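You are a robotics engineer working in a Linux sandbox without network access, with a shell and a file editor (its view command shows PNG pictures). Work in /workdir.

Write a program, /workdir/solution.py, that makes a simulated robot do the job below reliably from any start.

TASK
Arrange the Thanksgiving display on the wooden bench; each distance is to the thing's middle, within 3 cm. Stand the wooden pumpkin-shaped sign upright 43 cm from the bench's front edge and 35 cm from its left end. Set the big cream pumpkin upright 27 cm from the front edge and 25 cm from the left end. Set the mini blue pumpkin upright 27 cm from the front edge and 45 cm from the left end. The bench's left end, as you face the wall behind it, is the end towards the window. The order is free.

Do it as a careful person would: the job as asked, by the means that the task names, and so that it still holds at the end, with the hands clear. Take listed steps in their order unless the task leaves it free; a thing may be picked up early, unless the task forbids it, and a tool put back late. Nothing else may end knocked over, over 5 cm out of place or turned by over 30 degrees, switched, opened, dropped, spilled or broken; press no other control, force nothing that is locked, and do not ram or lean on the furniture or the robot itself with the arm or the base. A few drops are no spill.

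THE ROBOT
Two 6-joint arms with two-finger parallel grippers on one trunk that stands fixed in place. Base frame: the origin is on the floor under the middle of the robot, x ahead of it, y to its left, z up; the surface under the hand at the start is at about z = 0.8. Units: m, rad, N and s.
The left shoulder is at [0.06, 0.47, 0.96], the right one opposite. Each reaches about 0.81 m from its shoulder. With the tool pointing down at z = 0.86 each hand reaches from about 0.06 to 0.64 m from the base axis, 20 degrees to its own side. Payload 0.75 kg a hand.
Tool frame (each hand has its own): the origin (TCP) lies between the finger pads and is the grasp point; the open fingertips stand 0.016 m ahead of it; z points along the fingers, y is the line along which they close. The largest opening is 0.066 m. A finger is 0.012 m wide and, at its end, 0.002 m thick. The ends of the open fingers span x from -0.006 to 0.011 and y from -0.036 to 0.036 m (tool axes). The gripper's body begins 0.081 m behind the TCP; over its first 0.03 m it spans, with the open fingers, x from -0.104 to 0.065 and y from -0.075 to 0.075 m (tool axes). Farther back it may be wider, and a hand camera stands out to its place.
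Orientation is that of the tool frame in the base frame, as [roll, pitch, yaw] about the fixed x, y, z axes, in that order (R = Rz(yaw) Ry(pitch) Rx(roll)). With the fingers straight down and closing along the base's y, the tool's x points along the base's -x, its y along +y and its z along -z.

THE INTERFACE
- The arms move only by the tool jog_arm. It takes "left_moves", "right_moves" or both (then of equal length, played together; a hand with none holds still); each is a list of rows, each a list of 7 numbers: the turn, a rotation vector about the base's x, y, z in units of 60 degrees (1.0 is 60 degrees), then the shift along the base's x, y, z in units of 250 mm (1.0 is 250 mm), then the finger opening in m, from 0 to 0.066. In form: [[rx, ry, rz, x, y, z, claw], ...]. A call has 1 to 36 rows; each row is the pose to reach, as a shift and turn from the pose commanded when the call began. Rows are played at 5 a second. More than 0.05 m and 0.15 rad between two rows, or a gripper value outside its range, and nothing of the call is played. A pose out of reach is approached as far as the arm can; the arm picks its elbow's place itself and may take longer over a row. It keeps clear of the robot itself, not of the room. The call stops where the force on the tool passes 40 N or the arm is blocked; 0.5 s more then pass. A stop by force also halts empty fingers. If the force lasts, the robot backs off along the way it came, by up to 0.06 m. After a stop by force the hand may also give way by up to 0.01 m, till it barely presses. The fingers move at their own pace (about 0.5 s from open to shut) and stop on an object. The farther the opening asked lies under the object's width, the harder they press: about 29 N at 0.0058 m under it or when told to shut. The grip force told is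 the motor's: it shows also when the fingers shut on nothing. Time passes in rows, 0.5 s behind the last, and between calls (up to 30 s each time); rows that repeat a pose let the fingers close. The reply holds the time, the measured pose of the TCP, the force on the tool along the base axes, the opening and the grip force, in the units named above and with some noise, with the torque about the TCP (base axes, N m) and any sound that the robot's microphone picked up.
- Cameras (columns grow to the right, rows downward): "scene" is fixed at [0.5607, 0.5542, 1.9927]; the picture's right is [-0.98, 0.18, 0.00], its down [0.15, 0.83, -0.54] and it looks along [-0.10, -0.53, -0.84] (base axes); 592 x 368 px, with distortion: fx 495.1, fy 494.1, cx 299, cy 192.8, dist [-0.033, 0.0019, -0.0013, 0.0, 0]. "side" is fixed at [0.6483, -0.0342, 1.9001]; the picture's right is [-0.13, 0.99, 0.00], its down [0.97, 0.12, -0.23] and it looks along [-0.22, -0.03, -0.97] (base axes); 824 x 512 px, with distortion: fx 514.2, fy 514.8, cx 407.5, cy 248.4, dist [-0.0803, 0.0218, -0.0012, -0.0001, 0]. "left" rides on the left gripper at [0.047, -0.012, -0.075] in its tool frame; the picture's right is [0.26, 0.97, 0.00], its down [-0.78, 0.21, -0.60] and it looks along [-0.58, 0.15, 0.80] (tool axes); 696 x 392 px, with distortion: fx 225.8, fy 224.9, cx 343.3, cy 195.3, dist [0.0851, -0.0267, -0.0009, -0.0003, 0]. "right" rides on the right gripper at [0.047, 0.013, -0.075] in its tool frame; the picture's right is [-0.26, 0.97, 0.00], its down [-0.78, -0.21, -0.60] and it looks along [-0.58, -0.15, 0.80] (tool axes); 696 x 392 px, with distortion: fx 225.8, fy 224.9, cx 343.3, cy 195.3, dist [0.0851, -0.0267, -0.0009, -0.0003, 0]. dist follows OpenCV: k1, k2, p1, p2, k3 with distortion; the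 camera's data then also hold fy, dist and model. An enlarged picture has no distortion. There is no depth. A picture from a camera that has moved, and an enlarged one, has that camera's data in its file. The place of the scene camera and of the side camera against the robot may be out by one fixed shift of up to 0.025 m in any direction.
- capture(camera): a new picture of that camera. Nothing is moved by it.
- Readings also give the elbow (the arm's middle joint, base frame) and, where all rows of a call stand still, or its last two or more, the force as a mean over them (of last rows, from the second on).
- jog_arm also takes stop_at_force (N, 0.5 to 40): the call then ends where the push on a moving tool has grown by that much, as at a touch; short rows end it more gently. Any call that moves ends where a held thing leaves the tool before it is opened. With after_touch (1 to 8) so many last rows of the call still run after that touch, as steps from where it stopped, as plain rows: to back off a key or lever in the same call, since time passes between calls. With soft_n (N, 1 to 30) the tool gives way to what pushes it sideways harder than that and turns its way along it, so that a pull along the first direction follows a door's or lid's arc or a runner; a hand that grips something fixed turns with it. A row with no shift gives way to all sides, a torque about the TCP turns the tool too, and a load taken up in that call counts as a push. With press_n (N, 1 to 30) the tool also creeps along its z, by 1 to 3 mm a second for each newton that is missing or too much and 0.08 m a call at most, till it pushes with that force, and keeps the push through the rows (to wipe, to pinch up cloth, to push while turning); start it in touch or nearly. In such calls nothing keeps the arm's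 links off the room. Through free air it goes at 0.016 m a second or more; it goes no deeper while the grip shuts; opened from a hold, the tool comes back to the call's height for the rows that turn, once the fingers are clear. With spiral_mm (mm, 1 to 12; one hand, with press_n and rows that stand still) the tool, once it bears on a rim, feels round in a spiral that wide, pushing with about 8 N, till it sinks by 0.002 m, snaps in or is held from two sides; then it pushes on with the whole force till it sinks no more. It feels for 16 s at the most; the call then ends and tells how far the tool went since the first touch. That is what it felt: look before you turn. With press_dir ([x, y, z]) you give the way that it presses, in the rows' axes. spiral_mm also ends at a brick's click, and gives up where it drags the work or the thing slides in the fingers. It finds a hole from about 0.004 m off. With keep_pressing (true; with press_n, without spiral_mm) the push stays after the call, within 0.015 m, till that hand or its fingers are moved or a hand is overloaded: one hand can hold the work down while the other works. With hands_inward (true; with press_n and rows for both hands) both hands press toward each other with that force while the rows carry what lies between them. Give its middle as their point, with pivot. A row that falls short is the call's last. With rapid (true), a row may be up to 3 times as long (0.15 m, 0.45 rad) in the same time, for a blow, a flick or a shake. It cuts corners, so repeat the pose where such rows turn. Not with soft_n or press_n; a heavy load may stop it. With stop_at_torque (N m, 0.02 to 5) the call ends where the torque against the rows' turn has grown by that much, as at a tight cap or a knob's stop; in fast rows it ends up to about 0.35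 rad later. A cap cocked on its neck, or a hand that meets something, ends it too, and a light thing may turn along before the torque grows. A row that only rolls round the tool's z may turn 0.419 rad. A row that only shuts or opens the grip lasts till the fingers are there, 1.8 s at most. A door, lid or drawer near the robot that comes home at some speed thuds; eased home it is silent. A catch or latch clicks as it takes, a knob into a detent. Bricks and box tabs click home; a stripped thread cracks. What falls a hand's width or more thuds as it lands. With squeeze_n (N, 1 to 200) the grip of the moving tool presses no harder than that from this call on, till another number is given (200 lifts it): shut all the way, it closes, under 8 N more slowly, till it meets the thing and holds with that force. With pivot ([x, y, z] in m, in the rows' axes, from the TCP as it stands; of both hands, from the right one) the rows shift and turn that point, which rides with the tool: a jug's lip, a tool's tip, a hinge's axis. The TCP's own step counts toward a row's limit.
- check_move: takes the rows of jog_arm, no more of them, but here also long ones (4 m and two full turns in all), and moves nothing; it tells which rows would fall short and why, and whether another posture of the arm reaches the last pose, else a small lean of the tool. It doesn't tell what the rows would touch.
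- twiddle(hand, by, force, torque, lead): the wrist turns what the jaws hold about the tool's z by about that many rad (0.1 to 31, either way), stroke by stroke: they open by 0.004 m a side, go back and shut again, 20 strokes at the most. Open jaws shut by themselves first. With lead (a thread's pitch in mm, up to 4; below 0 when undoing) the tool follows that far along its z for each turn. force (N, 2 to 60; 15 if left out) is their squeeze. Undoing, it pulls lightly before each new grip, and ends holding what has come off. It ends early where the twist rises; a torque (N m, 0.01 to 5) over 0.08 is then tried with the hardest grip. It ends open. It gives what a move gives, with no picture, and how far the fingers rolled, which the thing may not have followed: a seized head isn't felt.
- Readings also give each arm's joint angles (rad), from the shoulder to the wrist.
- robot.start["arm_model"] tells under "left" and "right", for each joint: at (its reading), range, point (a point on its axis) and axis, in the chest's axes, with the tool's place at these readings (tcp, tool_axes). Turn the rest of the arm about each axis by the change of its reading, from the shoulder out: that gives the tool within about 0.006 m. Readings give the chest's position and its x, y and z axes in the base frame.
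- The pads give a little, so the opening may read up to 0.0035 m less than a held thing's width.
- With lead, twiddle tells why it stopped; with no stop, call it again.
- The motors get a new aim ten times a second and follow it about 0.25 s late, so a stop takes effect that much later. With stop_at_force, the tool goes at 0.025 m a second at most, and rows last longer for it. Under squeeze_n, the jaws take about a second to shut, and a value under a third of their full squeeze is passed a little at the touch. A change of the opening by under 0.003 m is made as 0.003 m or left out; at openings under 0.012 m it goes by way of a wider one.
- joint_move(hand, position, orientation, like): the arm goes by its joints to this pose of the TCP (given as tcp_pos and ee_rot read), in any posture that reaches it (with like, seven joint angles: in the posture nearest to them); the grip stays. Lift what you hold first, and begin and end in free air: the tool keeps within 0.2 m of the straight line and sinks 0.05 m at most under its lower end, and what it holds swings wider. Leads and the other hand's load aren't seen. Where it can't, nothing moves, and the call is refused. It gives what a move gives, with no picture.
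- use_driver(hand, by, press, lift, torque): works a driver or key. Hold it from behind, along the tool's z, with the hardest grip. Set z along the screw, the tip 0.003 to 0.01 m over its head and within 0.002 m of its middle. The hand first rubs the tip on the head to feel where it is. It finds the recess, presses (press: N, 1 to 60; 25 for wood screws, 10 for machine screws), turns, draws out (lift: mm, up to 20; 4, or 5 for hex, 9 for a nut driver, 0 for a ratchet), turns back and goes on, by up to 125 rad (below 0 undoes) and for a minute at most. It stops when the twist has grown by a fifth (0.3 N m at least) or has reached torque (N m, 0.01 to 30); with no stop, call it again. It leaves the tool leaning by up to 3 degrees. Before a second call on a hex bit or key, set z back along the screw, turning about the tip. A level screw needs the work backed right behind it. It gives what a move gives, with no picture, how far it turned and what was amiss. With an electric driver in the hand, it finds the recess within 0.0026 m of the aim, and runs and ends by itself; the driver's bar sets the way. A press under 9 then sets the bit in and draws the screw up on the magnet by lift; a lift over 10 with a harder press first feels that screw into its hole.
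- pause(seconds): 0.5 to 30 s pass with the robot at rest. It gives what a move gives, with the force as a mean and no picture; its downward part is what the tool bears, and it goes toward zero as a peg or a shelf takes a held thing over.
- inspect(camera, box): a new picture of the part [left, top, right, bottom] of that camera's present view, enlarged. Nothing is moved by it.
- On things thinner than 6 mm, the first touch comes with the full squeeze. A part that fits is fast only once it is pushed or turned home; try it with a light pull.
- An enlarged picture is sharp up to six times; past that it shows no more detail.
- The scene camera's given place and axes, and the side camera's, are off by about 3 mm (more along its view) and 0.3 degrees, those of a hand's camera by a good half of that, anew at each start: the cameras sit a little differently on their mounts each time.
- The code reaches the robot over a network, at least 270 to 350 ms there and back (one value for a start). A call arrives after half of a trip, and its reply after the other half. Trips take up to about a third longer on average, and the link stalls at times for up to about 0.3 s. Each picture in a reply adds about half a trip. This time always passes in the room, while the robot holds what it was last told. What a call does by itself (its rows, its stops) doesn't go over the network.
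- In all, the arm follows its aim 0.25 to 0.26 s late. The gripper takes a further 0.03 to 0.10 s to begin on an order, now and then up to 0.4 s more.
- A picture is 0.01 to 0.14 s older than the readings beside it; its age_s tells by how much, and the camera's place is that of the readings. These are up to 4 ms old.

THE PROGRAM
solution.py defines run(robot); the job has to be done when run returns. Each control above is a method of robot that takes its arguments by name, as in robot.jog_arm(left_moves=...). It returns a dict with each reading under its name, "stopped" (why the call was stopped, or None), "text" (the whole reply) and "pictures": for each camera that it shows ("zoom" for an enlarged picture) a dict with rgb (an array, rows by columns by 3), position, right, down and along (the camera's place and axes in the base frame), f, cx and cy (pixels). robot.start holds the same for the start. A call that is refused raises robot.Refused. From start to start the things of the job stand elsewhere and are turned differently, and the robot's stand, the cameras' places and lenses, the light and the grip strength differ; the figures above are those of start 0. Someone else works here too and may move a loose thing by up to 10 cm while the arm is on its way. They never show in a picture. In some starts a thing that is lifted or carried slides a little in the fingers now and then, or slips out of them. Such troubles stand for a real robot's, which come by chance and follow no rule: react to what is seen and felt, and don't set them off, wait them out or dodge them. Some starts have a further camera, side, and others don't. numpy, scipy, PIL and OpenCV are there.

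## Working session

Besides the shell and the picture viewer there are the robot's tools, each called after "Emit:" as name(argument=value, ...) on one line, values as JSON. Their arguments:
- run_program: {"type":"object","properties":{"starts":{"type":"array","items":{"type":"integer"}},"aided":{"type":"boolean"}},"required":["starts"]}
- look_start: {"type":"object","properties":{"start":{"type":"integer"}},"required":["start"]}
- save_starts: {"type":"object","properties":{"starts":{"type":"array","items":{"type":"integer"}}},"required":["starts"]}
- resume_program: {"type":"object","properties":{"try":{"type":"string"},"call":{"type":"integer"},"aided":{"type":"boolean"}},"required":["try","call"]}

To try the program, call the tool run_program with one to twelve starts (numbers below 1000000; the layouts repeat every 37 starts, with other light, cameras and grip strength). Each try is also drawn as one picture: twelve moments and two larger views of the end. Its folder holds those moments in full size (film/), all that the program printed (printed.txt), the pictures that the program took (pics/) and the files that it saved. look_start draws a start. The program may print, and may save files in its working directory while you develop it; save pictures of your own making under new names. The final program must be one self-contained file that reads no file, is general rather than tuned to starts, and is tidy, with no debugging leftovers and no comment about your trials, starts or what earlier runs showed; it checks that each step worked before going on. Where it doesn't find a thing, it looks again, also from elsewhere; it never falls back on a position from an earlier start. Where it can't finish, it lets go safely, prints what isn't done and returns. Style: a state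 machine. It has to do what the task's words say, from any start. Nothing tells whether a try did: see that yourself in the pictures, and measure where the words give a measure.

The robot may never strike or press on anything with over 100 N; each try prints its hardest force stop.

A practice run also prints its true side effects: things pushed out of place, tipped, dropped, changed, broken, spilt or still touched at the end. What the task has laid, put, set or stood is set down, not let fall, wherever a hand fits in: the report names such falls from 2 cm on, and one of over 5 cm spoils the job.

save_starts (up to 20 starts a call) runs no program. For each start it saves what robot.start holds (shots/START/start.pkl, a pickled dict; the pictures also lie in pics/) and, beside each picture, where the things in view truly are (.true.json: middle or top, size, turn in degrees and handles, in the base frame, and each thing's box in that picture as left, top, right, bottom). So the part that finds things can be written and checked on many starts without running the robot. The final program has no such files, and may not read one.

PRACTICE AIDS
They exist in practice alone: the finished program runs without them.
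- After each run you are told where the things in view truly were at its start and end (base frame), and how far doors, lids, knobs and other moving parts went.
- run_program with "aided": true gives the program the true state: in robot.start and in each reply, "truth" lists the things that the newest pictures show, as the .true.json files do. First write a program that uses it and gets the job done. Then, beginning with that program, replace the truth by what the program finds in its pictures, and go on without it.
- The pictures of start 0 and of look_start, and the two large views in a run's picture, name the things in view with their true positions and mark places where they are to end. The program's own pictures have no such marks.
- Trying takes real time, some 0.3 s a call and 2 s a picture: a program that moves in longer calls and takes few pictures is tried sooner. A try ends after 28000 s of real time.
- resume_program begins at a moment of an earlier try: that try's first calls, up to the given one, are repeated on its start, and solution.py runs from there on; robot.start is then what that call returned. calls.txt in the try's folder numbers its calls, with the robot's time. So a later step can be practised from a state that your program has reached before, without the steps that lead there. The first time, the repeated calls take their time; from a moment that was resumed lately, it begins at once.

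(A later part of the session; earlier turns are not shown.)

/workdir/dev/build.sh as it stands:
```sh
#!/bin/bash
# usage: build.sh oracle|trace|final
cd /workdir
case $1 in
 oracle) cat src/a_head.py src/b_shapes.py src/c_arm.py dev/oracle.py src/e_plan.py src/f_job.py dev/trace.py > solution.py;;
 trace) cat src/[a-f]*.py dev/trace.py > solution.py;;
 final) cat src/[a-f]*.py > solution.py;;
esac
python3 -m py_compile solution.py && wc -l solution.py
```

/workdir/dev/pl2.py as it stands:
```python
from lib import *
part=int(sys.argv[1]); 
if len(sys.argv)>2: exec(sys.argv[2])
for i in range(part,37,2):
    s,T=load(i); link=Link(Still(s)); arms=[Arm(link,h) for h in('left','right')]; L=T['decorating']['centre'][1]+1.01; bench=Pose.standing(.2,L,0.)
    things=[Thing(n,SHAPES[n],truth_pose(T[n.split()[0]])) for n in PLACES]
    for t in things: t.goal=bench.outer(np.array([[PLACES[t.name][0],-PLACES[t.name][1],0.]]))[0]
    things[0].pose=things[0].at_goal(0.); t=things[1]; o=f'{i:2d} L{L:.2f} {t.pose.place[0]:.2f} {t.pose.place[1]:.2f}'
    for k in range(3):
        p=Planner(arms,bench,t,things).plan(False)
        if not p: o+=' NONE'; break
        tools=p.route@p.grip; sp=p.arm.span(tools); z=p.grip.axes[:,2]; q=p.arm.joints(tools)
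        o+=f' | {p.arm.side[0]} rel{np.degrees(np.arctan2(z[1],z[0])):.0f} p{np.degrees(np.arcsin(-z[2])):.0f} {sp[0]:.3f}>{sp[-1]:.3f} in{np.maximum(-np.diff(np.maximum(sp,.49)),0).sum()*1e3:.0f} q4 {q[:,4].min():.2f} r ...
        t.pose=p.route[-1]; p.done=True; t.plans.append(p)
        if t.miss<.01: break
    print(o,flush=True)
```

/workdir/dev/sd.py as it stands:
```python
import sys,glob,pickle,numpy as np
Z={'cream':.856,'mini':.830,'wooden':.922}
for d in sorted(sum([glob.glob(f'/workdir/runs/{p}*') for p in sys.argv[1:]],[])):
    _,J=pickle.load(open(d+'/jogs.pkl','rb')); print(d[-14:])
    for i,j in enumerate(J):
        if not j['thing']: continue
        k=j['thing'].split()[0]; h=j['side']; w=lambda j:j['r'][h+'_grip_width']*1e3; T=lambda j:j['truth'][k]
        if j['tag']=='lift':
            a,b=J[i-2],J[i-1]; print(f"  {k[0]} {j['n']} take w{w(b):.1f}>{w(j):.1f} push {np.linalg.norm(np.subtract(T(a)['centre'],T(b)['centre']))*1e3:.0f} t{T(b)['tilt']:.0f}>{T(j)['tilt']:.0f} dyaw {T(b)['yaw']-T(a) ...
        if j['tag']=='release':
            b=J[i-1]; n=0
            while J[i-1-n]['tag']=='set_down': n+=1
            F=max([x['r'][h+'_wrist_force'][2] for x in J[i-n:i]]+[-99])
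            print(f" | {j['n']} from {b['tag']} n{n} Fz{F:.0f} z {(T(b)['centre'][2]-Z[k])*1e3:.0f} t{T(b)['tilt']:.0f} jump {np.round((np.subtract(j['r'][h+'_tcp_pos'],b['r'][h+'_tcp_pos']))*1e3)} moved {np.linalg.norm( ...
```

```bash
cd /workdir/dev; (timeout 200 python3 pl2.py 0 "Planner.RELAY_COST=6." > /tmp/p0.txt &  timeout 200 python3 pl2.py 1 "Planner.RELAY_COST=6." > /tmp/p1.txt; wait); sort -n /tmp/p0.txt /tmp/p1.txt; cd ..; ls runs | tail -30; python3 dev/sd.py 050 2>&1 | head -60
```

```text
 0 L0.37 0.65 -0.26 | r rel-25 p20 0.522>0.568 in0 q4 0.22 run0.42 yaw75
 1 L0.47 0.64 -0.15 | r rel25 p32 0.512>0.526 in0 q4 0.33 run0.29 yaw50 | l rel-125 p26 0.515>0.516 in2 q4 0.55 run0.20 yaw70
 2 L0.37 0.65 -0.16 | r rel25 p32 0.516>0.526 in0 q4 0.34 run0.36 yaw-25 | l rel-65 p26 0.461>0.551 in0 q4 0.33 run0.32 yaw20
 3 L0.32 0.43 -0.25 | r rel-25 p26 0.390>0.552 in0 q4 0.24 run0.42 yaw75
 4 L0.32 0.65 -0.39 | r rel-25 p26 0.468>0.553 in0 q4 0.25 run0.50 yaw75
 5 L0.32 0.63 -0.41 | r rel-25 p26 0.445>0.553 in0 q4 0.25 run0.52 yaw75
 6 L0.42 0.61 -0.24 | r rel5 p38 0.486>0.502 in0 q4 0.55 run0.25 yaw0 | l rel-35 p26 0.500>0.530 in0 q4 0.41 run0.25 yaw15
 7 L0.32 0.59 -0.38 | r rel-35 p26 0.450>0.555 in0 q4 0.43 run0.46 yaw60
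 8 L0.37 0.45 -0.17 | r rel-5 p44 0.443>0.505 in0 q4 0.93 run0.16 yaw15 | l rel-35 p20 0.516>0.550 in0 q4 0.44 run0.19 yaw15
 9 L0.32 0.56 -0.14 | r rel25 p26 0.448>0.559 in0 q4 0.21 run0.18 yaw20
10 L0.37 0.57 -0.18 | r rel5 p38 0.480>0.502 in0 q4 0.66 run0.17 yaw0 | l rel-35 p26 0.499>0.557 in0 q4 0.43 run0.21 yaw10
11 L0.37 0.66 -0.33 | r rel-25 p20 0.496>0.568 in0 q4 0.20 run0.48 yaw75
12 L0.37 0.64 -0.19 | r rel15 p38 0.521>0.527 in1 q4 0.54 run0.27 yaw15 | l rel-35 p20 0.499>0.550 in0 q4 0.44 run0.13 yaw15
13 L0.37 0.61 -0.30 | r rel5 p44 0.473>0.451 in0 q4 0.58 run0.30 yaw0 | l rel-35 p20 0.508>0.550 in0 q4 0.44 run0.29 yaw15
14 L0.42 0.59 -0.05 | r rel25 p26 0.516>0.517 in1 q4 0.36 run0.17 yaw0 | l rel-25 p26 0.435>0.538 in0 q4 0.51 run0.21 yaw10
15 L0.32 0.55 -0.35 | r rel-35 p26 0.433>0.555 in0 q4 0.43 run0.44 yaw60
16 L0.37 0.52 -0.18 | r rel5 p44 0.462>0.490 in0 q4 0.75 run0.17 yaw15 | l rel-35 p20 0.517>0.550 in0 q4 0.44 run0.19 yaw15
17 L0.37 0.60 -0.13 | r rel25 p38 0.517>0.520 in0 q4 0.50 run0.19 yaw15 | l rel-35 p20 0.499>0.550 in0 q4 0.44 run0.13 yaw15
18 L0.37 0.66 -0.10 | r rel45 p20 0.530>0.534 in2 q4 0.32 run0.12 yaw30 | r rel-35 p20 0.508>0.566 in0 q4 0.21 run0.28 yaw85
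19 L0.32 0.60 -0.13 | r rel25 p26 0.480>0.559 in0 q4 0.20 run0.15 yaw20
20 L0.37 0.58 -0.17 | r rel5 p38 0.489>0.473 in0 q4 0.59 run0.20 yaw15 | l rel-35 p20 0.516>0.550 in0 q4 0.44 run0.19 yaw15
21 L0.37 0.54 -0.25 | r rel5 p44 0.444>0.490 in0 q4 0.63 run0.25 yaw15 | l rel-35 p20 0.516>0.550 in0 q4 0.44 run0.19 yaw15
22 L0.37 0.58 -0.14 | r rel15 p38 0.501>0.527 in0 q4 0.54 run0.19 yaw15 | l rel-35 p20 0.499>0.550 in0 q4 0.44 run0.13 yaw15
23 L0.37 0.61 -0.23 | r rel5 p38 0.488>0.473 in0 q4 0.53 run0.27 yaw15 | l rel-35 p20 0.516>0.550 in0 q4 0.44 run0.19 yaw15
24 L0.47 0.54 -0.09 | r rel25 p38 0.494>0.505 in0 q4 0.51 run0.13 yaw0 | l rel-25 p32 0.489>0.528 in0 q4 0.57 run0.25 yaw15
25 L0.32 0.64 -0.13 | r rel45 p20 0.497>0.560 in0 q4 0.33 run0.14 yaw15
26 L0.37 0.58 -0.26 | r rel5 p44 0.466>0.451 in0 q4 0.62 run0.25 yaw0 | l rel-35 p20 0.508>0.550 in0 q4 0.44 run0.29 yaw15
27 L0.32 0.56 -0.36 | r rel-35 p26 0.429>0.555 in0 q4 0.43 run0.45 yaw60
28 L0.47 0.48 -0.07 | l rel-35 p20 0.522>0.531 in0 q4 0.41 run0.32 yaw40
29 L0.37 0.54 -0.19 | r rel5 p38 0.457>0.473 in0 q4 0.64 run0.20 yaw15 | l rel-35 p20 0.516>0.550 in0 q4 0.44 run0.19 yaw15
30 L0.37 0.64 -0.13 | r rel25 p26 0.510>0.534 in0 q4 0.22 run0.16 yaw0 | l rel-25 p20 0.522>0.559 in0 q4 0.43 run0.12 yaw10
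31 L0.37 0.57 -0.20 | r rel5 p38 0.471>0.474 in0 q4 0.62 run0.22 yaw15 | l rel-35 p20 0.516>0.550 in0 q4 0.44 run0.19 yaw15
32 L0.47 0.60 -0.13 | r rel25 p32 0.495>0.517 in0 q4 0.33 run0.16 yaw0 | l rel-25 p26 0.503>0.514 in0 q4 0.51 run0.21 yaw15
33 L0.37 0.63 -0.16 | r rel15 p32 0.511>0.511 in3 q4 0.44 run0.23 yaw15 | l rel-35 p20 0.499>0.550 in0 q4 0.44 run0.13 yaw15
34 L0.42 0.57 -0.30 | r rel5 p44 0.449>0.451 in0 q4 0.56 run0.29 yaw0 | l rel-35 p26 0.520>0.530 in1 q4 0.40 run0.32 yaw15
35 L0.37 0.66 -0.07 | r rel25 p20 0.544>0.577 in0 q4 0.21 run0.15 yaw25
36 L0.42 0.60 -0.17 | r rel15 p38 0.498>0.527 in0 q4 0.53 run0.22 yaw15 | l rel-35 p26 0.511>0.530 in0 q4 0.41 run0.15 yaw15
044_start8015
044_start8018
044_start8021
044_start8024
044_start8027
044_start8030
044_start8033
045_start8012
045_start8027
046_start8027
047_start8027
048_start8027
049_start18
049_start19
049_start3120
049_start3128
049_start35
049_start6029
049_start8012
049_start8027
050_start18
050_start3114
050_start3120
050_start3126
050_start3128
050_start3129
050_start3133
050_start35
050_start8012
050_start8027
ns/050_start18
  c 51 take w12.2>12.2 push 1 t0>0 dyaw 0 | 76 from set_down n6 Fz6 z 1 t2 jump [-0. -0. -0.] moved 2 t0
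  w 99 take w22.1>22.1 push 2 t2>3 dyaw 1 | 166 from set_down n8 Fz6 z 2 t2 jump [-0. -0. -1.] moved 4 t1
  w 190 take w21.8>21.8 push 2 t1>3 dyaw -1 | 234 from set_down n9 Fz8 z 0 t1 jump [1. 1. 2.] moved 1 t1
/050_start3114
  c 37 take w11.5>11.5 push 0 t0>0 dyaw 0 | 71 from set_down n7 Fz10 z 0 t1 jump [ 0.  1. -0.] moved 0 t0
  w 95 take w22.0>21.6 push 2 t0>0 dyaw 0 | 165 from set_down n7 Fz7 z 2 t3 jump [-0. -0. -0.] moved 8 t1
  w 190 take w22.0>22.0 push 1 t1>3 dyaw 0 | 270 from set_down n9 Fz8 z 0 t1 jump [ 1.  3. -0.] moved 1 t1
/050_start3120
  c 57 take w12.2>11.9 push 4 t0>1 dyaw 18 | 95 from set_down n7 Fz10 z 1 t1 jump [-2. -1. -1.] moved 1 t0
  w 119 take w21.9>21.9 push 0 t1>1 dyaw 0 | 189 from set_down n7 Fz6 z 3 t2 jump [0. 0. 0.] moved 6 t1
  w 215 take w20.0>18.6 push 3 t1>6 dyaw -3 | 273 from set_down n7 Fz6 z 0 t1 jump [6. 7. 6.] moved 0 t1
/050_start3126
  c 37 take w11.8>11.8 push 2 t0>1 dyaw 1 | 47 from get_clear n0 Fz-99 z 0 t0 jump [0. 0. 0.] moved 0 t0
  c 70 take w11.8>11.8 push 2 t0>1 dyaw 0 | 84 from get_clear n0 Fz-99 z 0 t0 jump [-0. -0.  0.] moved 0 t0
  c 107 take w11.8>11.8 push 1 t1>2 dyaw 3 | 124 from set_down n6 Fz9 z 1 t1 jump [-1. -1.  0.] moved 1 t0
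  w 147 take w22.1>21.8 push 4 t1>3 dyaw 2 | 196 from set_down n6 Fz6 z 3 t2 jump [ 3. -3.  0.] moved 4 t1
/050_start3128
  c 37 take w11.7>11.7 push 2 t0>1 dyaw 0 | 67 from set_down n7 Fz9 z 0 t0 jump [-0.  1. -0.] moved 0 t0
  w 91 take w21.9>21.9 push 1 t1>0 dyaw 0 | 145 from set_down n7 Fz6 z 4 t3 jump [ 1. -1.  0.] moved 8 t1
  w 169 take w21.9>21.9 push 1 t1>2 dyaw -2 | 252 from set_down n8 Fz8 z 0 t1 jump [ 0.  1. -0.] moved 1 t1
/050_start3129
  c 38 take w8.5>7.6 push 4 t2>8 dyaw 2 | 72 from get_clear n0 Fz-99 z 0 t0 jump [-1. -0. -1.] moved 0 t0
  w 97 take w21.9>21.9 push 1 t1>1 dyaw 0 | 161 from set_down n5 Fz4 z 1 t2 jump [-0. -0. -1.] moved 7 t1
  w 185 take w22.3>22.3 push 1 t2>2 dyaw 1 | 280 from set_down n8 Fz5 z 0 t2 jump [-0.  0. -0.] moved 2 t1
/050_start3133
  c 37 take w9.6>9.2 push 2 t0>4 dyaw 10 | 62 from set_down n6 Fz8 z 3 t6 jump [-0.  0.  0.] moved 2 t0
  w 88 take w22.6>21.8 push 5 t1>5 dyaw 3 | 131 from set_down n8 Fz7 z 1 t0 jump [ 1. -1.  1.] moved 2 t1
ns/050_start35
  c 37 take w12.2>11.8 push 3 t0>1 dyaw -1 | 63 from set_down n7 Fz8 z 1 t1 jump [-2. -1. -2.] moved 1 t0
  w 87 take w20.6>19.4 push 2 t2>2 dyaw 0 | 221 from get_clear n0 Fz-99 z 0 t1 jump [0. 0. 1.] moved 0 t1
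  w 245 take w22.1>21.8 push 4 t1>5 dyaw 0 | 329 from set_down n9 Fz8 z 0 t1 jump [4. 6. 6.] moved 1 t1
/050_start8012
  c 37 take w11.8>11.8 push 4 t0>1 dyaw -1 | 78 from set_down n8 Fz17 z 0 t0 jump [-0.  1. -3.] moved 0 t0
  w 101 take w22.1>22.1 push 1 t1>1 dyaw 0 | 166 from set_down n6 Fz7 z 3 t4 jump [ 1. -2. -0.] moved 10 t1
  w 193 take w21.1>21.1 push 4 t0>2 dyaw -1 | 226 from set_down n6 Fz5 z 3 t3 jump [ 4.  3. -2.] moved 5 t1
  w 251 take w19.2>18.2 push 5 t0>4 dyaw -2 | 302 from set_down n9 Fz6 z 0 t1 jump [11. 10.  8.] moved 1 t1
  w 331 take w21.1>18.9 push 5 t2>6 dyaw -2 | 374 from set_down n9 Fz7 z 0 t2 jump [9. 9. 7.] moved 2 t1
/050_start8027
  c 55 take w7.2>7.2 push 2 t2>3 dyaw 1 | 75 from set_down n6 Fz9 z 1 t2 jump [-0. -0. -0.] moved 2 t0
  c 100 take w11.9>11.9 push 1 t0>1 dyaw 8 | 110 from get_clear n0 Fz-99 z 0 t0 jump [-0.  0. -0.] moved 0 t0
  c 134 take w11.5>11.5 push 4 t0>0 dyaw 0 | 164 from set_down n7 Fz11 z 0 t0 jump [-0. -0. -0.] moved 0 t0
  w 187 take w22.0>22.0 push 0 t1>2 dyaw 1 | 250 from set_down n8 Fz9 z 0 t0 jump [ 0. -0. -0.] moved 1 t1
  w 273 take w21.2>20.9 push 1 t0>0 dyaw 0 | 320 from set_down n8 Fz5 z 0 t1 jump [-1. -1.  1.] moved 0 t1
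```

```bash
cd /workdir; dev/build.sh trace
```

```text
1631 solution.py
```

Emit:
run_program(starts=[8012,8027,3120,3126,3133,8021], aided=true)

```text
start 8012: the program ran to its end; ended at 485 s after 302 calls; force stops 0; side effects: none; picture: runs/051_start8012/film.png
truly, at the start (base frame, m): wooden pumpkin sign middle [0.576, -0.188, 0.922], turned 0.0 degrees; decorating bench middle [0.666, -0.64, 0.4], turned 0.0 degrees; cream pumpkin middle [0.298, -0.004, 0.856], turned 93.0 degrees; mini pumpkin middle [0.293, -0.19, 0.83], turned 65.0 degrees; tall foam gourd middle [0.35, -1.0, 0.869], turned 0.0 degrees; left bench drawer middle [0.407, -0.027, 0.669], slid to 0.0 (shut 0.0, open 0.36); tall foam gourd middle [0.35, -1.151, 0.869], turned 0.0 degrees
truly, at the end (base frame, m): wooden pumpkin sign middle [0.403, -0.065, 0.922], turned 6.0 degrees; decorating bench middle [0.666, -0.64, 0.4], turned 0.0 degrees; cream pumpkin middle [0.469, 0.125, 0.856], turned 89.0 degrees; mini pumpkin middle [0.293, -0.19, 0.83], turned 65.0 degrees
truly, parts that move: left bench drawer slides from 0 (shut) to 360 (open) mm: 0 at the start, 0 to 0 on the way, 0 at the end
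END cream [-1  5] t0 wooden [-227  -85] t1 mini [-177 -110] t0 tries [1, 4, 0]

start 8027: the program ran to its end; ended at 429 s after 335 calls; force stops 27, the hardest at 40 N; side effects: none; picture: runs/051_start8027/film.png
truly, at the start (base frame, m): wooden pumpkin sign middle [0.66, -0.085, 0.922], turned 0.0 degrees; decorating bench middle [0.666, -0.64, 0.4], turned 0.0 degrees; cream pumpkin middle [0.346, 0.117, 0.856], turned -68.0 degrees; mini pumpkin middle [0.367, -0.076, 0.83], turned -23.0 degrees; left bench drawer middle [0.407, -0.027, 0.669], slid to 0.0 (shut 0.0, open 0.36)
truly, at the end (base frame, m): wooden pumpkin sign middle [0.631, 0.015, 0.922], turned 23.0 degrees; decorating bench middle [0.666, -0.64, 0.4], turned 0.0 degrees; cream pumpkin middle [0.468, 0.125, 0.856], turned -83.0 degrees; mini pumpkin middle [0.367, -0.076, 0.83], turned -23.0 degrees
truly, parts that move: left bench drawer slides from 0 (shut) to 360 (open) mm: 0 at the start, 0 to 0 on the way, 0 at the end
END cream [-2  5] t0 wooden [ 1 -5] t1 mini [-103    4] t0 tries [1, 2, 0]

start 3120: the program ran to its end; ended at 420 s after 266 calls; force stops 0; side effects: none; picture: runs/051_start3120/film.png
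truly, at the start (base frame, m): wooden pumpkin sign middle [0.644, -0.207, 0.922], turned 0.0 degrees; decorating bench middle [0.666, -0.64, 0.4], turned 0.0 degrees; cream pumpkin middle [0.309, -0.005, 0.856], turned -51.0 degrees; mini pumpkin middle [0.315, -0.17, 0.83], turned -82.0 degrees; tall foam gourd middle [0.35, -1.0, 0.869], turned 0.0 degrees; tall foam gourd middle [0.35, -1.151, 0.869], turned 0.0 degrees; fabric maple leaf middle [0.515, -1.063, 0.8], its own corners [[0.556, -1.049, 0.8], [0.478, -1.039, 0.8], [0.469, -1.083, 0.8], [0.554, -1.094, 0.8]], 100% lying open
truly, at the end (base frame, m): wooden pumpkin sign middle [0.628, 0.021, 0.922], turned 12.0 degrees; decorating bench middle [0.666, -0.64, 0.4], turned 0.0 degrees; cream pumpkin middle [0.466, 0.124, 0.856], turned -1.0 degrees; mini pumpkin middle [0.315, -0.17, 0.83], turned -82.0 degrees
truly, parts that move: lantern door turns from 0 (shut) to 120 (open) degrees: 0 at the start, 0 to 0 on the way, 0 at the end
END cream [-4  4] t0 wooden [-2  1] t1 mini [-155  -90] t0 tries [2, 2, 0]

start 3126: the program ran to its end; ended at 290 s after 179 calls; force stops 0; side effects: none; picture: runs/051_start3126/film.png
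truly, at the start (base frame, m): wooden pumpkin sign middle [0.66, -0.115, 0.922], turned 0.0 degrees; decorating bench middle [0.666, -0.64, 0.4], turned 0.0 degrees; cream pumpkin middle [0.357, 0.094, 0.856], turned -162.0 degrees; mini pumpkin middle [0.351, -0.12, 0.83], turned 82.0 degrees; tall foam gourd middle [0.35, -1.0, 0.869], turned 0.0 degrees
truly, at the end (base frame, m): wooden pumpkin sign middle [0.631, 0.01, 0.922], turned 10.0 degrees; decorating bench middle [0.666, -0.64, 0.4], turned 0.0 degrees; cream pumpkin middle [0.467, 0.122, 0.856], turned -151.0 degrees; mini pumpkin middle [0.351, -0.12, 0.83], turned 82.0 degrees
truly, parts that move: left bench drawer slides from 0 (shut) to 360 (open) mm: 0 at the start, 0 to 0 on the way, 0 at the end
END cream [-3  2] t0 wooden [  1 -10] t1 mini [-119  -40] t0 tries [2, 1, 0]

start 3133: the program ran to its end; ended at 231 s after 154 calls; force stops 0; side effects: none; picture: runs/051_start3133/film.png
truly, at the start (base frame, m): wooden pumpkin sign middle [0.637, -0.145, 0.922], turned 0.0 degrees; decorating bench middle [0.666, -0.69, 0.4], turned 0.0 degrees; cream pumpkin middle [0.309, 0.052, 0.856], turned 39.0 degrees; mini pumpkin middle [0.333, -0.106, 0.83], turned -10.0 degrees; left bench drawer middle [0.407, -0.077, 0.669], slid to 0.0 (shut 0.0, open 0.36)
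truly, at the end (base frame, m): wooden pumpkin sign middle [0.627, -0.036, 0.922], turned 14.0 degrees; decorating bench middle [0.666, -0.69, 0.4], turned 0.0 degrees; cream pumpkin middle [0.465, 0.076, 0.856], turned 49.0 degrees; mini pumpkin middle [0.333, -0.106, 0.83], turned -10.0 degrees
truly, parts that move: left bench drawer slides from 0 (shut) to 360 (open) mm: 0 at the start, 0 to 0 on the way, 0 at the end
END cream [-5  6] t0 wooden [-3 -6] t1 mini [-137   24] t0 tries [1, 1, 0]

start 8021: the program ran to its end; ended at 584 s after 360 calls; force stops 0; side effects: none; picture: runs/051_start8021/film.png
truly, at the start (base frame, m): wooden pumpkin sign middle [0.541, -0.201, 0.922], turned 0.0 degrees; decorating bench middle [0.666, -0.64, 0.4], turned 0.0 degrees; cream pumpkin middle [0.271, -0.007, 0.856], turned 33.0 degrees; mini pumpkin middle [0.304, -0.166, 0.83], turned 106.0 degrees; tall foam gourd middle [0.35, -1.0, 0.869], turned 0.0 degrees; left bench drawer middle [0.407, -0.027, 0.669], slid to 0.0 (shut 0.0, open 0.36); tall foam gourd middle [0.35, -1.151, 0.869], turned 0.0 degrees; fabric maple leaf middle [0.515, -1.063, 0.8], its own corners [[0.556, -1.049, 0.8], [0.478, -1.039, 0.8], [0.469, -1.083, 0.8], [0.554, -1.094, 0.8]], 100% lying open
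truly, at the end (base frame, m): wooden pumpkin sign middle [0.627, 0.016, 0.922], turned 15.0 degrees; decorating bench middle [0.666, -0.64, 0.4], turned 0.0 degrees; cream pumpkin middle [0.47, 0.122, 0.856], turned 46.0 degrees; mini pumpkin middle [0.304, -0.166, 0.83], turned 106.0 degrees
truly, parts that move: left bench drawer slides from 0 (shut) to 360 (open) mm: 0 at the start, 0 to 0 on the way, 0 at the end
END cream [0 2] t0 wooden [-3 -4] t1 mini [-166  -86] t0 tries [2, 4, 0]
```

```bash
cd /workdir; dev/build.sh final; python3 dev/sd.py 051; awk '/PLAN wooden/{f=1} f' runs/051_start8012/log.txt | cut -c1-200 | head -230
```

```text
1524 solution.py
/051_start3120
  c 57 take w7.3>7.3 push 5 t3>3 dyaw 5 | 91 from set_down n7 Fz10 z 0 t0 jump [ 0. -0. -1.] moved 0 t0
  w 114 take w21.9>21.9 push 1 t2>1 dyaw 0 | 192 from set_down n7 Fz5 z 3 t2 jump [ 2. -2.  1.] moved 8 t1
  w 217 take w21.9>21.6 push 2 t1>1 dyaw -2 | 260 from set_down n8 Fz7 z 0 t2 jump [ 1.  2. -1.] moved 2 t1
/051_start3126
  c 38 take w18.2>11.8 push 1 t0>0 dyaw 0 | 50 from set_down n5 Fz8 z 1 t1 jump [-1. -0.  0.] moved 1 t0
  c 73 take w11.8>11.8 push 1 t0>0 dyaw 1 | 101 from set_down n5 Fz5 z 0 t0 jump [-0. -0.  0.] moved 0 t0
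  w 124 take w22.1>22.1 push 3 t2>2 dyaw 1 | 174 from set_down n7 Fz4 z 2 t1 jump [-0. -1. -3.] moved 5 t1
/051_start3133
  c 37 take w9.2>8.9 push 1 t1>4 dyaw 7 | 62 from set_down n6 Fz10 z 3 t5 jump [-0. -1.  0.] moved 2 t0
  w 85 take w22.2>22.2 push 2 t2>2 dyaw 0 | 149 from set_down n13 Fz19 z 3 t2 jump [ 1. -3. -1.] moved 4 t1
/051_start8012
  c 37 take w11.8>11.8 push 4 t1>1 dyaw 0 | 78 from set_down n8 Fz16 z 0 t0 jump [ 0.  1. -1.] moved 0 t0
  w 101 take w21.8>21.8 push 1 t1>1 dyaw 0 | 151 from set_down n7 Fz4 z 3 t3 jump [ 3. -2.  1.] moved 9 t1
  w 175 take w18.9>18.6 push 6 t1>4 dyaw -6 | 209 from set_down n8 Fz5 z 4 t4 jump [ 5.  3. -1.] moved 4 t1
  w 234 take w18.6>18.2 push 5 t1>4 dyaw -1 | 254 from set_down n6 Fz6 z 1 t1 jump [ 6.  4. -0.] moved 3 t1
  w 279 take w21.1>18.9 push 5 t1>6 dyaw -4 | 296 from set_down n6 Fz4 z 4 t3 jump [4. 2. 1.] moved 6 t1
/051_start8021
  c 37 take w11.8>11.8 push 1 t0>0 dyaw 1 | 47 from get_clear n0 Fz-99 z 0 t0 jump [0. 0. 0.] moved 0 t0
  c 70 take w8.8>8.8 push 2 t1>1 dyaw 11 | 100 from set_down n7 Fz13 z 0 t0 jump [ 0.  1. -0.] moved 0 t0
  w 124 take w21.8>21.8 push 0 t1>0 dyaw 0 | 177 from set_down n8 Fz7 z 3 t2 jump [ 3. -3. -0.] moved 8 t1
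  w 201 take w21.8>21.8 push 3 t0>1 dyaw -1 | 223 from get_clear n0 Fz-99 z 0 t1 jump [0. 0. 1.] moved 0 t1
  w 248 take w21.8>21.8 push 1 t1>1 dyaw -2 | 273 from set_down n6 Fz5 z 0 t2 jump [ 2.  2. -0.] moved 1 t1
  w 298 take w21.8>21.8 push 2 t1>1 dyaw -1 | 354 from set_down n9 Fz9 z 0 t1 jump [ 0.  0. -0.] moved 1 t1
/051_start8027
  c 37 take w18.4>18.4 push 1 t0>0 dyaw 0 | 62 from set_down n6 Fz6 z 0 t0 jump [-1. -1.  0.] moved 0 t0
  w 85 take w22.0>22.0 push 1 t1>3 dyaw 1 | 269 from set_down n6 Fz9 z 3 t2 jump [ 1. -2. -3.] moved 7 t1
  w 293 take w22.0>22.0 push 3 t1>2 dyaw -1 | 329 from set_down n9 Fz8 z 0 t2 jump [ 1.  3. -2.] moved 1 t1
PLAN wooden sign right final=False pitch 38 az 9>9 rel 8 D 0.499 to [ 0.45 -0.05] yaw 1
85 146s approach R [ 0.299 -0.562  1.101] w55.7 F8 Fz-5   
86 153s approach R [ 0.507 -0.186  1.096] w55.7 F14 Fz6   
89 156s approach R [ 0.505 -0.186  1.08 ] w55.7 F4 Fz-4   
     ahead True 0.39 E [17  3 -2] [ 2.1 -0.8 -1.4] est-true [6 0 0] yaw 0 z 0/0 tilt 0/1 off [ 8.8  3.1 77.5]
93 160s align R [ 0.52  -0.181  1.058] w55.7 F12 Fz-6   
     ahead True 0.46 E [18  1 -1] [ 3.5 -0.4 -1.7] est-true [6 0 0] yaw 0 z 0/0 tilt 0/1 off [ 1.   1.7 51.1]
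95 163s align R [ 0.539 -0.178  1.039] w55.7 F3 Fz-1   
     ahead True 0.53 E [17  1  1] [ 4.1  0.3 -2.2] est-true [6 0 0] yaw 1 z 0/0 tilt 0/1 off [-0.2  1.  26.3]
97 166s align R [ 0.56  -0.176  1.024] w55.7 F6 Fz-2   
     ahead True 0.59 E [14  0  2] [ 4.7  0.6 -1.9] est-true [6 0 0] yaw 1 z 0/0 tilt 0/1 off [-0.3  0.8  3.4]
99 169s take R [ 0.564 -0.175  1.022] w55.7 F1 Fz-0   
100 171s take R [ 0.563 -0.174  1.022] w21.8 F7 Fz-0   
101 174s lift R [ 0.562 -0.175  1.032] w21.8 F15 Fz-2    [wooden [ 0.573 -0.193  0.931] y-1 t1]
     load 0.42 0.51 E [14 -4  1] [ 4.1  0.2 -3.2] est-true [7 0 0] yaw -0 z 9/9 tilt 1/1 grip [ -5   0 224] slid 1 
105 178s carry R [ 0.544 -0.159  1.038] w21.8 F8 Fz-4    [wooden [ 0.556 -0.175  0.937] y2 t1]
     load 0.44 0.50 E [14 -5  1] [ 4.6  0.4 -2.8] est-true [ 7 -1 -1] yaw -0 z 14/15 tilt 1/1 grip [ -5   1 225] slid 2 
109 182s carry R [ 0.532 -0.144  1.037] w21.8 F7 Fz-5    [wooden [ 0.544 -0.161  0.937] y1 t1]
     load 0.39 0.50 E [15 -6  1] [ 4.9  0.3 -3. ] est-true [ 8 -1 -1] yaw 0 z 14/15 tilt 0/1 grip [ -5   0 224] slid 1 
113 186s carry R [ 0.516 -0.128  1.038] w21.8 F9 Fz-7    [wooden [ 0.528 -0.146  0.937] y1 t2]
     load 0.40 0.49 E [14 -6  1] [ 5.1  0.7 -3. ] est-true [ 7 -1 -1] yaw 0 z 15/15 tilt 0/1 grip [ -5   0 224] slid 1 
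117 190s carry R [ 0.502 -0.112  1.035] w21.8 F15 Fz-2    [wooden [ 0.514 -0.13   0.934] y1 t2]
     load 0.38 0.45 E [15 -6  0] [ 4.9  1.  -2.9] est-true [ 8 -1 -1] yaw 0 z 11/12 tilt 0/2 grip [ -5   0 224] slid 1 
121 194s carry R [ 0.486 -0.1    1.039] w21.8 F18 Fz-2    [wooden [ 0.498 -0.118  0.938] y1 t1]
124    pic side  [wooden [ 0.498 -0.119  0.936] y1 t2]
     load 0.36 0.39 E [15 -6  0] [ 5.   1.  -2.9] est-true [ 7 -1  0] yaw 0 z 14/14 tilt 0/2 grip [ -5   0 225] slid 1 
125 198s carry R [ 0.471 -0.087  1.038] w21.8 F9 Fz-9    [wooden [ 0.484 -0.105  0.937] y1 t1]
     load 0.40 0.43 E [15 -6 -1] [ 5.   0.9 -3.2] est-true [ 7 -1 -2] yaw 0 z 13/15 tilt 0/1 grip [ -5   0 224] slid 1 
129 202s carry R [ 0.458 -0.07   1.037] w21.8 F9 Fz-8    [wooden [ 0.469 -0.089  0.936] y1 t2]
     load 0.41 0.41 E [15 -6 -2] [ 4.9  0.9 -3.2] est-true [ 8 -1 -4] yaw 0 z 10/14 tilt 0/2 grip [ -5   0 225] slid 1 
133 206s carry R [ 0.443 -0.059  1.042] w21.8 F14 Fz-11    [wooden [ 0.455 -0.077  0.941] y1 t1]
     load 0.38 0.34 E [15 -6 -2] [ 4.9  1.  -3.2] est-true [ 8 -1 -3] yaw 0 z 16/19 tilt 0/1 grip [ -4   0 224] slid 1 
137 210s carry R [ 0.431 -0.044  1.041] w21.8 F11 Fz-9    [wooden [ 0.444 -0.063  0.939] y1 t2]
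     load 0.37 0.33 E [15 -6 -2] [ 4.9  0.9 -3.2] est-true [ 8 -1 -3] yaw 0 z 14/18 tilt 0/1 grip [ -5   0 224] slid 1 
141 213s set_down R [ 0.432 -0.044  1.039] w21.8 F13 Fz-5   
142 214s set_down R [ 0.433 -0.043  1.035] w21.8 F8 Fz-4    [wooden [ 0.444 -0.062  0.934] y1 t2]
143 216s set_down R [ 0.433 -0.043  1.027] w21.8 F15 Fz-7    [wooden [ 0.444 -0.063  0.926] y1 t3]
144 217s set_down R [ 0.434 -0.042  1.026] w21.8 F4 Fz-1   
145 218s set_down R [ 0.433 -0.041  1.026] w21.8 F13 Fz-1    [wooden [ 0.444 -0.061  0.925] y1 t3]
146 220s set_down R [ 0.433 -0.039  1.026] w21.8 F8 Fz4   
     load 0.39 0.37 E [15 -6 -2] [ 4.9  0.9 -3.3] est-true [ 9  0 -3] yaw -0 z -0/3 tilt 2/3 grip [ -5   0 225] slid 1 
150 223s set_down R [ 0.432 -0.039  1.026] w21.8 F4 Fz-0   
151 226s release R [ 0.436 -0.041  1.027] w56.3 F10 Fz2    [wooden [ 0.443 -0.069  0.922] y2 t1]
152 231s withdraw R [ 0.363 -0.047  1.097] w56.3 F7 Fz2   
153 233s rise R [ 0.363 -0.048  1.099] w56.3 F2 Fz-2   
154 240s park R [ 0.298 -0.558  1.103] w56.3 F2 Fz2   
     look False c  [ 7 -2  0] yaw 0 | w  [ 8 -1  0] yaw 1 | m  [ 7 -4  0] yaw -95
     study wooden sign 0.25 est-true [ 6 -3  0] yaw 1 z -0/0 tilt 0/1
PLAN wooden sign left final=True pitch 20 az -38>-28 rel -41 D 0.554 to [0.634 0.028] yaw 13
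159 248s approach L [0.3   0.56  1.103] w55.7 F3 Fz1   
160 253s approach L [0.489 0.376 1.103] w55.7 F9 Fz-2   
161 258s approach L [ 0.368 -0.012  1.098] w55.7 F3 Fz-2   
164 262s approach L [ 0.366 -0.01   1.058] w55.7 F7 Fz-3   
     ahead True 0.47 E [23 27 -2] [-0.7  3.3  2.8] est-true [ 7 -1  0] yaw 1 z -0/0 tilt 0/1 off [ -8.2 -33.1  87. ]
168 268s align L [ 0.378 -0.056  1.043] w55.7 F11 Fz2   
     ahead True 0.57 E [27 24 -4] [-1.3  4.2  3.7] est-true [ 7 -1  0] yaw 0 z -0/0 tilt 0/1 off [ 1.4  0.7 43.6]
170 270s align L [ 0.393 -0.064  1.035] w55.7 F3 Fz-1   
     ahead True 0.68 E [30 22 -6] [-2.3  4.   4.5] est-true [ 7 -1  0] yaw 0 z -0/0 tilt 0/1 off [-2.9  0.8 21.5]
172 274s align L [ 0.411 -0.076  1.031] w55.7 F7 Fz-2   
     ahead True 0.70 E [31 21 -6] [-3.1  3.9  5.3] est-true [ 7 -1  0] yaw 0 z -0/0 tilt 0/1 off [-0.2 -0.4 -2.3]
174 278s take L [ 0.412 -0.077  1.033] w18.9 F7 Fz1    [wooden [ 0.441 -0.063  0.923] y-4 t1]
175 281s lift L [ 0.413 -0.075  1.039] w18.6 F9 Fz-8    [wooden [ 0.436 -0.065  0.928] y-3 t4]
     load 0.46 0.38 E [31 21 -6] [-3.1  3.8  5.3] est-true [12 -3  0] yaw 1 z 6/6 tilt 3/4 grip [ -9  -4 227] slid 6 
179 285s carry L [ 0.408 -0.083  1.051] w18.2 F8 Fz-6    [wooden [ 0.431 -0.069  0.937] y2 t4]
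     load 0.41 0.46 E [26 23 -9] [-2.2  5.4  3. ] est-true [ 7 -2  0] yaw 0 z 15/15 tilt 3/4 grip [ -9   0 226] slid 3 
183 289s carry L [ 0.413 -0.082  1.044] w18.2 F8 Fz-7    [wooden [ 0.439 -0.067  0.931] y4 t4]
     load 0.40 0.45 E [ 24  24 -12] [-2.8 10.1  4.3] est-true [ 7 -1 -1] yaw -0 z 9/10 tilt 2/3 grip [-10   0 224] slid 4 
187 293s carry L [ 0.414 -0.084  1.048] w18.2 F9 Fz-8    [wooden [ 0.442 -0.07   0.935] y3 t3]
     load 0.44 0.45 E [ 23  24 -13] [-1.4  9.8  4.2] est-true [ 6 -1 -1] yaw 0 z 12/13 tilt 2/3 grip [-15  -1 222] slid 9 
191 296s carry L [ 0.427 -0.076  1.054] w18.2 F12 Fz-8    [wooden [ 0.456 -0.06   0.94 ] y6 t3]
     load 0.32 0.41 E [21 27 -9] [-1.4 12.2  4.8] est-true [ 11   5 -15] yaw -0 z 4/19 tilt 1/3 grip [-19  -3 240] slid 20 INSECURE
     find 0.46 E [21 24 -6] [-1.3 11.6  4.9] est-true [ 9  2 -7] yaw -0 z 12/19 tilt 2/3 lean [-1.5  0.9] grip [-19  -2 235]
198 302s set_down L [ 0.427 -0.076  1.053] w18.2 F11 Fz-2   
199 304s set_down L [ 0.426 -0.078  1.05 ] w18.2 F1 Fz0    [wooden [ 0.454 -0.062  0.937] y6 t4]
200 305s set_down L [ 0.428 -0.078  1.043] w18.2 F3 Fz1    [wooden [ 0.455 -0.062  0.93 ] y6 t4]
201 306s set_down L [ 0.426 -0.079  1.04 ] w18.2 F4 Fz1    [wooden [ 0.454 -0.061  0.927] y6 t4]
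202 308s set_down L [ 0.426 -0.08   1.04 ] w18.2 F13 Fz2   
203 309s set_down L [ 0.425 -0.082  1.039] w18.2 F20 Fz4    [wooden [ 0.453 -0.063  0.926] y6 t4]
204 311s set_down L [ 0.423 -0.084  1.038] w18.2 F15 Fz5   
     load 0.36 0.51 E [20 22 -5] [-0.4  9.4  5.1] est-true [ 8  1 -4] yaw -0 z -1/3 tilt 3/4 grip [-19  -4 234] slid 2 
208 314s set_down L [ 0.424 -0.083  1.039] w18.2 F8 Fz1   
209 317s release L [ 0.428 -0.081  1.038] w55.7 F2 Fz-0    [wooden [ 0.449 -0.062  0.922] y6 t1]
210 322s withdraw L [ 0.351 -0.037  1.068] w55.7 F4 Fz-2   
211 324s rise L [ 0.351 -0.038  1.099] w55.7 F9 Fz-1   
212 328s park L [0.47  0.435 1.1  ] w55.7 F14 Fz1   
213 333s park L [0.297 0.56  1.106] w55.7 F3 Fz3   
     look False c  [ 7 -2  0] yaw 0 | w  [ 7 -2  0] yaw 1 | m  [ 7 -4  0] yaw -95
     study wooden sign 0.28 est-true [ 6 -5  0] yaw 1 z 0/0 tilt 0/1
PLAN wooden sign left final=True pitch 20 az -34>-29 rel -41 D 0.553 to [0.634 0.028] yaw 12
218 340s approach L [0.297 0.56  1.105] w55.7 F2 Fz1   
219 345s approach L [0.487 0.376 1.101] w55.7 F15 Fz-6   
220 350s approach L [ 0.37  -0.012  1.098] w55.7 F13 Fz3   
223 353s approach L [ 0.369 -0.011  1.058] w55.7 F9 Fz2   
     ahead True 0.51 E [20 27 -3] [-1.   4.2  2.9] est-true [ 7 -3  0] yaw 1 z 0/0 tilt 0/1 off [ -8.4 -30.9  85.2]
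227 358s align L [ 0.383 -0.054  1.042] w55.7 F2 Fz-1   
     ahead True 0.61 E [25 24 -6] [-2.1  4.6  4. ] est-true [ 7 -3  0] yaw 1 z 0/0 tilt 0/1 off [-1.7  1.8 42.9]
229 361s align L [ 0.398 -0.063  1.037] w55.7 F7 Fz0   
     ahead True 0.67 E [29 21 -7] [-2.8  4.2  5. ] est-true [ 7 -3  0] yaw 0 z 0/0 tilt 0/1 off [-0.2  2.7 19.8]
231 364s align L [ 0.417 -0.069  1.033] w55.7 F13 Fz-3   
     ahead True 0.69 E [29 20 -7] [-3.2  4.2  5.2] est-true [ 7 -3  0] yaw 1 z 0/0 tilt 0/1 off [ 0.3 -1.8 -0.3]
233 368s take L [ 0.417 -0.071  1.035] w18.6 F6 Fz0    [wooden [ 0.448 -0.057  0.923] y5 t1]
234 370s lift L [ 0.417 -0.069  1.041] w18.2 F10 Fz-6    [wooden [ 0.442 -0.057  0.927] y5 t4]
     load 0.49 0.43 E [30 18 -9] [-2.6  4.2  5.3] est-true [ 7 -1 -2] yaw 0 z 4/6 tilt 3/4 grip [ -6  -7 228] slid 11 INSECURE
     find 0.49 E [29 17 -9] [-2.4  3.9  5.6] est-true [ 7 -2 -2] yaw 1 z 4/6 tilt 3/4 lean [-3.4 -0.1] grip [ -9  -6 229]
241 377s level L [ 0.403 -0.071  1.038] w18.2 F9 Fz-9    [wooden [ 0.433 -0.057  0.925] y6 t2]
     find 0.51 E [30 18 -9] [-2.5  3.5  5.6] est-true [ 7 -1 -2] yaw -0 z 1/3 tilt 1/2 lean [-0.6  0. ] grip [ -8  -8 229]
245 381s set_down L [ 0.403 -0.072  1.04 ] w18.2 F7 Fz-0    [wooden [ 0.431 -0.058  0.926] y6 t3]
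246 382s set_down L [ 0.402 -0.073  1.039] w18.2 F2 Fz0   
247 384s set_down L [ 0.401 -0.073  1.039] w18.2 F3 Fz3   
248 385s set_down L [ 0.4   -0.074  1.038] w18.2 F18 Fz4    [wooden [ 0.43  -0.058  0.924] y5 t2]
249 387s set_down L [ 0.399 -0.076  1.037] w18.2 F14 Fz6   
     load 0.51 0.53 E [29 17 -9] [-1.8  2.7  5.5] est-true [ 7 -1 -3] yaw -0 z -1/2 tilt 1/2 grip [ -7  -8 229] slid 1 
253 390s set_down L [ 0.398 -0.076  1.037] w18.2 F11 Fz0    [wooden [ 0.429 -0.06   0.923] y5 t1]
254 393s release L [ 0.404 -0.072  1.037] w55.7 F5 Fz-2    [wooden [ 0.427 -0.061  0.922] y6 t1]
255 397s withdraw L [ 0.331 -0.026  1.076] w55.7 F3 Fz-2   
256 399s rise L [ 0.331 -0.025  1.1  ] w55.7 F3 Fz-3   
257 404s park L [0.461 0.427 1.1  ] w55.7 F9 Fz-9   
258 409s park L [0.299 0.557 1.102] w55.7 F5 Fz-4   
     look False c  [ 7 -2  0] yaw 0 | w  [ 7 -1  0] yaw 1 | m  [ 7 -4  0] yaw -95
     study wooden sign 0.28 est-true [ 5 -4  0] yaw 1 z 0/0 tilt 0/1
PLAN wooden sign left final=True pitch 26 az -49>-39 rel -55 D 0.560 to [0.633 0.028] yaw 16
263 418s approach L [0.299 0.557 1.103] w55.7 F3 Fz-1   
264 422s approach L [0.481 0.363 1.099] w55.7 F13 Fz-4   
265 427s approach L [0.359 0.001 1.099] w55.7 F7 Fz1   
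268 430s approach L [0.358 0.002 1.067] w55.7 F2 Fz-0   
     ahead True 0.46 E [29 19 -4] [-0.6  5.3  3.3] est-true [ 6 -2  0] yaw 1 z -0/0 tilt 0/1 off [ -9.9 -30.4  80.4]
272 435s align L [ 0.358 -0.038  1.05 ] w55.7 F4 Fz1   
     ahead True 0.49 E [28 22 -3] [-1.   6.   3.3] est-true [ 6 -2  0] yaw 1 z -0/0 tilt 0/1 off [ 1.  -0.9 53.3]
274 438s align L [ 0.377 -0.055  1.035] w55.7 F11 Fz-3   
     ahead True 0.56 E [29 20 -4] [-1.3  5.   4.3] est-true [ 6 -2  0] yaw 0 z -0/0 tilt 0/1 off [-3.7  2.5 21. ]
276 441s align L [ 0.394 -0.068  1.03 ] w55.7 F2 Fz-0   
     ahead True 0.64 E [28 20 -6] [-1.8  4.6  4.3] est-true [ 6 -2  0] yaw 1 z -0/0 tilt 0/1 off [-1.8  0.8 -0.4]
278 445s take L [ 0.394 -0.069  1.031] w21.1 F2 Fz-1    [wooden [ 0.426 -0.057  0.923] y1 t1]
279 448s lift L [ 0.395 -0.068  1.041] w18.9 F9 Fz-5    [wooden [ 0.418 -0.062  0.931] y5 t6]
     load 0.48 0.39 E [28 20 -6] [-1.8  4.6  4.3] est-true [ 9 -2  0] yaw 1 z 9/9 tilt 4/6 grip [-10   1 226] slid 4 
283 452s carry L [ 0.383 -0.069  1.041] w18.6 F9 Fz-9    [wooden [ 0.41  -0.057  0.929] y7 t4]
     find 0.46 E [28 19 -8] [-2.1  3.8  4.4] est-true [ 6 -2 -2] yaw -0 z 6/8 tilt 2/4 lean [-2.2  0.4] grip [ -9  -3 226]
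287 456s set_down L [ 0.383 -0.07   1.043] w18.6 F3 Fz-1    [wooden [ 0.41  -0.059  0.932] y7 t5]
288 457s set_down L [ 0.384 -0.069  1.04 ] w18.6 F11 Fz-3    [wooden [ 0.411 -0.057  0.929] y7 t4]
289 459s set_down L [ 0.381 -0.071  1.038] w18.6 F12 Fz-1    [wooden [ 0.41  -0.059  0.927] y6 t4]
290 460s set_down L [ 0.382 -0.072  1.038] w18.6 F6 Fz4   
291 462s set_down L [ 0.38  -0.073  1.038] w18.6 F13 Fz4    [wooden [ 0.409 -0.061  0.926] y6 t3]
     load 0.49 0.46 E [28 17 -9] [-1.5  2.9  4.6] est-true [ 6 -1 -2] yaw 0 z 2/4 tilt 1/3 grip [ -9  -5 226] slid 1 
295 465s set_down L [ 0.379 -0.074  1.037] w18.9 F14 Fz-1   
296 468s release L [ 0.382 -0.072  1.038] w56.0 F9 Fz-1    [wooden [ 0.403 -0.064  0.922] y7 t1]
297 472s withdraw L [ 0.319 -0.017  1.088] w56.0 F4 Fz-3   
298 474s rise L [ 0.319 -0.018  1.1  ] w56.0 F5 Fz-2   
299 479s park L [0.458 0.417 1.103] w56.0 F10 Fz-9   
300 484s park L [0.299 0.559 1.104] w56.0 F5 Fz3   
     look False c  [ 7 -2  0] yaw 0 | w  [ 6 -2  0] yaw 1 | m  [ 7 -4  0] yaw -95
END cream [-1  5] t0 wooden [-227  -85] t1 mini [-177 -110] t0 tries [1, 4, 0]
```

```bash
cd /workdir; ls runs/051_start8012/ runs/051_start8012/pics | head -40; cat dev/sd.py; cat dev/holds.py | head -40; cat mont.py
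```

```text
runs/051_start8012/:
calls.txt
film
film.png
jogs.pkl
log.pkl
log.txt
pics
printed.txt
solution.py

runs/051_start8012/pics:
000_left.json
000_left.png
000_right.json
000_right.png
000_scene.json
000_scene.png
000_side.json
000_side.png
001_left.json
001_left.png
002_right.json
002_right.png
007_left.json
007_left.png
010_left.json
010_left.png
013_left.json
013_left.png
015_left.json
015_left.png
018_left.json
018_left.png
021_scene.json
021_scene.png
022_side.json
022_side.png
023_scene.json
023_scene.png
import sys,glob,pickle,numpy as np
Z={'cream':.856,'mini':.830,'wooden':.922}
for d in sorted(sum([glob.glob(f'/workdir/runs/{p}*') for p in sys.argv[1:]],[])):
    _,J=pickle.load(open(d+'/jogs.pkl','rb')); print(d[-14:])
    for i,j in enumerate(J):
        if not j['thing']: continue
        k=j['thing'].split()[0]; h=j['side']; w=lambda j:j['r'][h+'_grip_width']*1e3; T=lambda j:j['truth'][k]
        if j['tag']=='lift':
            a,b=J[i-2],J[i-1]; print(f"  {k[0]} {j['n']} take w{w(b):.1f}>{w(j):.1f} push {np.linalg.norm(np.subtract(T(a)['centre'],T(b)['centre']))*1e3:.0f} t{T(b)['tilt']:.0f}>{T(j)['tilt']:.0f} dyaw {T(b)['yaw']-T(a)['yaw']:.0f}",end='')
        if j['tag']=='release':
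            b=J[i-1]; n=0
            while J[i-1-n]['tag']=='set_down': n+=1
            F=max([x['r'][h+'_wrist_force'][2] for x in J[i-n:i]]+[-99])
            print(f" | {j['n']} from {b['tag']} n{n} Fz{F:.0f} z {(T(b)['centre'][2]-Z[k])*1e3:.0f} t{T(b)['tilt']:.0f} jump {np.round((np.subtract(j['r'][h+'_tcp_pos'],b['r'][h+'_tcp_pos']))*1e3)} moved {np.linalg.norm(np.subtract(T(J[i+1])['centre'],T(b)['centre'])[:2])*1e3:.0f} t{T(J[i+1])['tilt']:.0f}")
# replays aided runs with their own code, and saves the state at the start of every hold:  holds.py PREFIX...
import sys,glob,pickle,os,io,contextlib,numpy as np
class Out(Exception): pass
class Fake:
    class Refused(Exception): pass
    def __init__(s,d):
        s.start,J=pickle.load(open(d+'/jogs.pkl','rb')); s.J={j['n']:j for j in J}
        s.L={l['n']:l for l in pickle.load(open(d+'/log.pkl','rb'))}; s.n=0
        import json,cv2
        s.start['pictures']={}
        for f in glob.glob(d+'/pics/000_*.json'):
            c=f.split('000_')[-1][:-5]
            if '.' in c: continue
            p=json.load(open(f)); p=p.get('camera_data',p); p['rgb']=cv2.imread(f[:-4]+'png')[...,::-1].copy(); s.start['pictures'][c]=p
    def jog_arm(s,**k):
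        s.n+=1
        if s.n not in s.J: raise Out
        return s.J[s.n]['r']
    def capture(s,camera):
        s.n+=1
        if s.n not in s.L or s.L[s.n]['cam']!=camera: raise Out
        return {'pictures':{camera:s.L[s.n]['pic']}}
    def inspect(s,camera,box):
        s.n+=1
        if s.n not in s.L: raise Out
        return {'pictures':{'zoom':s.L[s.n]['pic']}}
P=lambda p:(p.place.copy(),p.axes.copy())
for d in sorted(sum([glob.glob(f'/workdir/runs/{p}*') for p in sys.argv[1:]],[])):
    if os.path.exists(d+'/holds.pkl'): continue
    src=open(d+'/solution.py').read(); no_side='NO_SIDE=True' in src
    import types; M=types.ModuleType('m'); sys.modules['m']=M; exec(src.split('# ---- development tracing')[0],M.__dict__)
    R=Fake(d)
    if no_side: R.start['pictures'].pop('side')
    holds=[]; old=M.Guide.look_at_load
    def new(g):
        if not hasattr(g,'rec'):
            g.rec=dict(name=g.thing.name,side=g.arm.side,shift=g.shift.copy(),twist=g.twist.copy(),grip=P(g.grip),wood=dict(g.eyes.wood),pose=P(g.thing.pose),
               mounts={c:(P(m.prior),m.error.copy()) for c,m in g.eyes.mounts.items()},things={t.name:P(t.pose) for t in g.eyes.things if t.pose},looks=[],bench=P(g.eyes.bench)); holds.append(g.rec)
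        n=R.n; r=old(g); g.rec['looks'].append(dict(entries=[R.L[i] for i in range(n+1,R.n+1)],load=P(g.load),ok=r)); return r
    M.Guide.look_at_load=new
import pickle, numpy as np, cv2, sys
def mont(ims, cols, w=None):
    h0,w0=ims[0].shape[:2]
    w=w or w0; h=int(h0*w/w0)
    ims=[cv2.resize(i,(w,h),interpolation=cv2.INTER_AREA) for i in ims]
    while len(ims)%cols: ims.append(np.zeros_like(ims[0]))
    return np.vstack([np.hstack(ims[i:i+cols]) for i in range(0,len(ims),cols)])
if __name__=='__main__':
  for cam in ['scene','side','left','right']:
    for k,rg in enumerate([range(0,12),range(12,24),range(24,37)]):
        ims=[]
        for i in rg:
            s=pickle.load(open(f'shots/{i}/start.pkl','rb'))
            if cam in s['pictures']:
                im=s['pictures'][cam]['rgb'][...,::-1].copy()
                cv2.putText(im,str(i),(5,25),0,0.9,(0,255,255),2); ims.append(im)
        cv2.imwrite(f'pics/m_{cam}_{k}.png',mont(ims,3,592))
```

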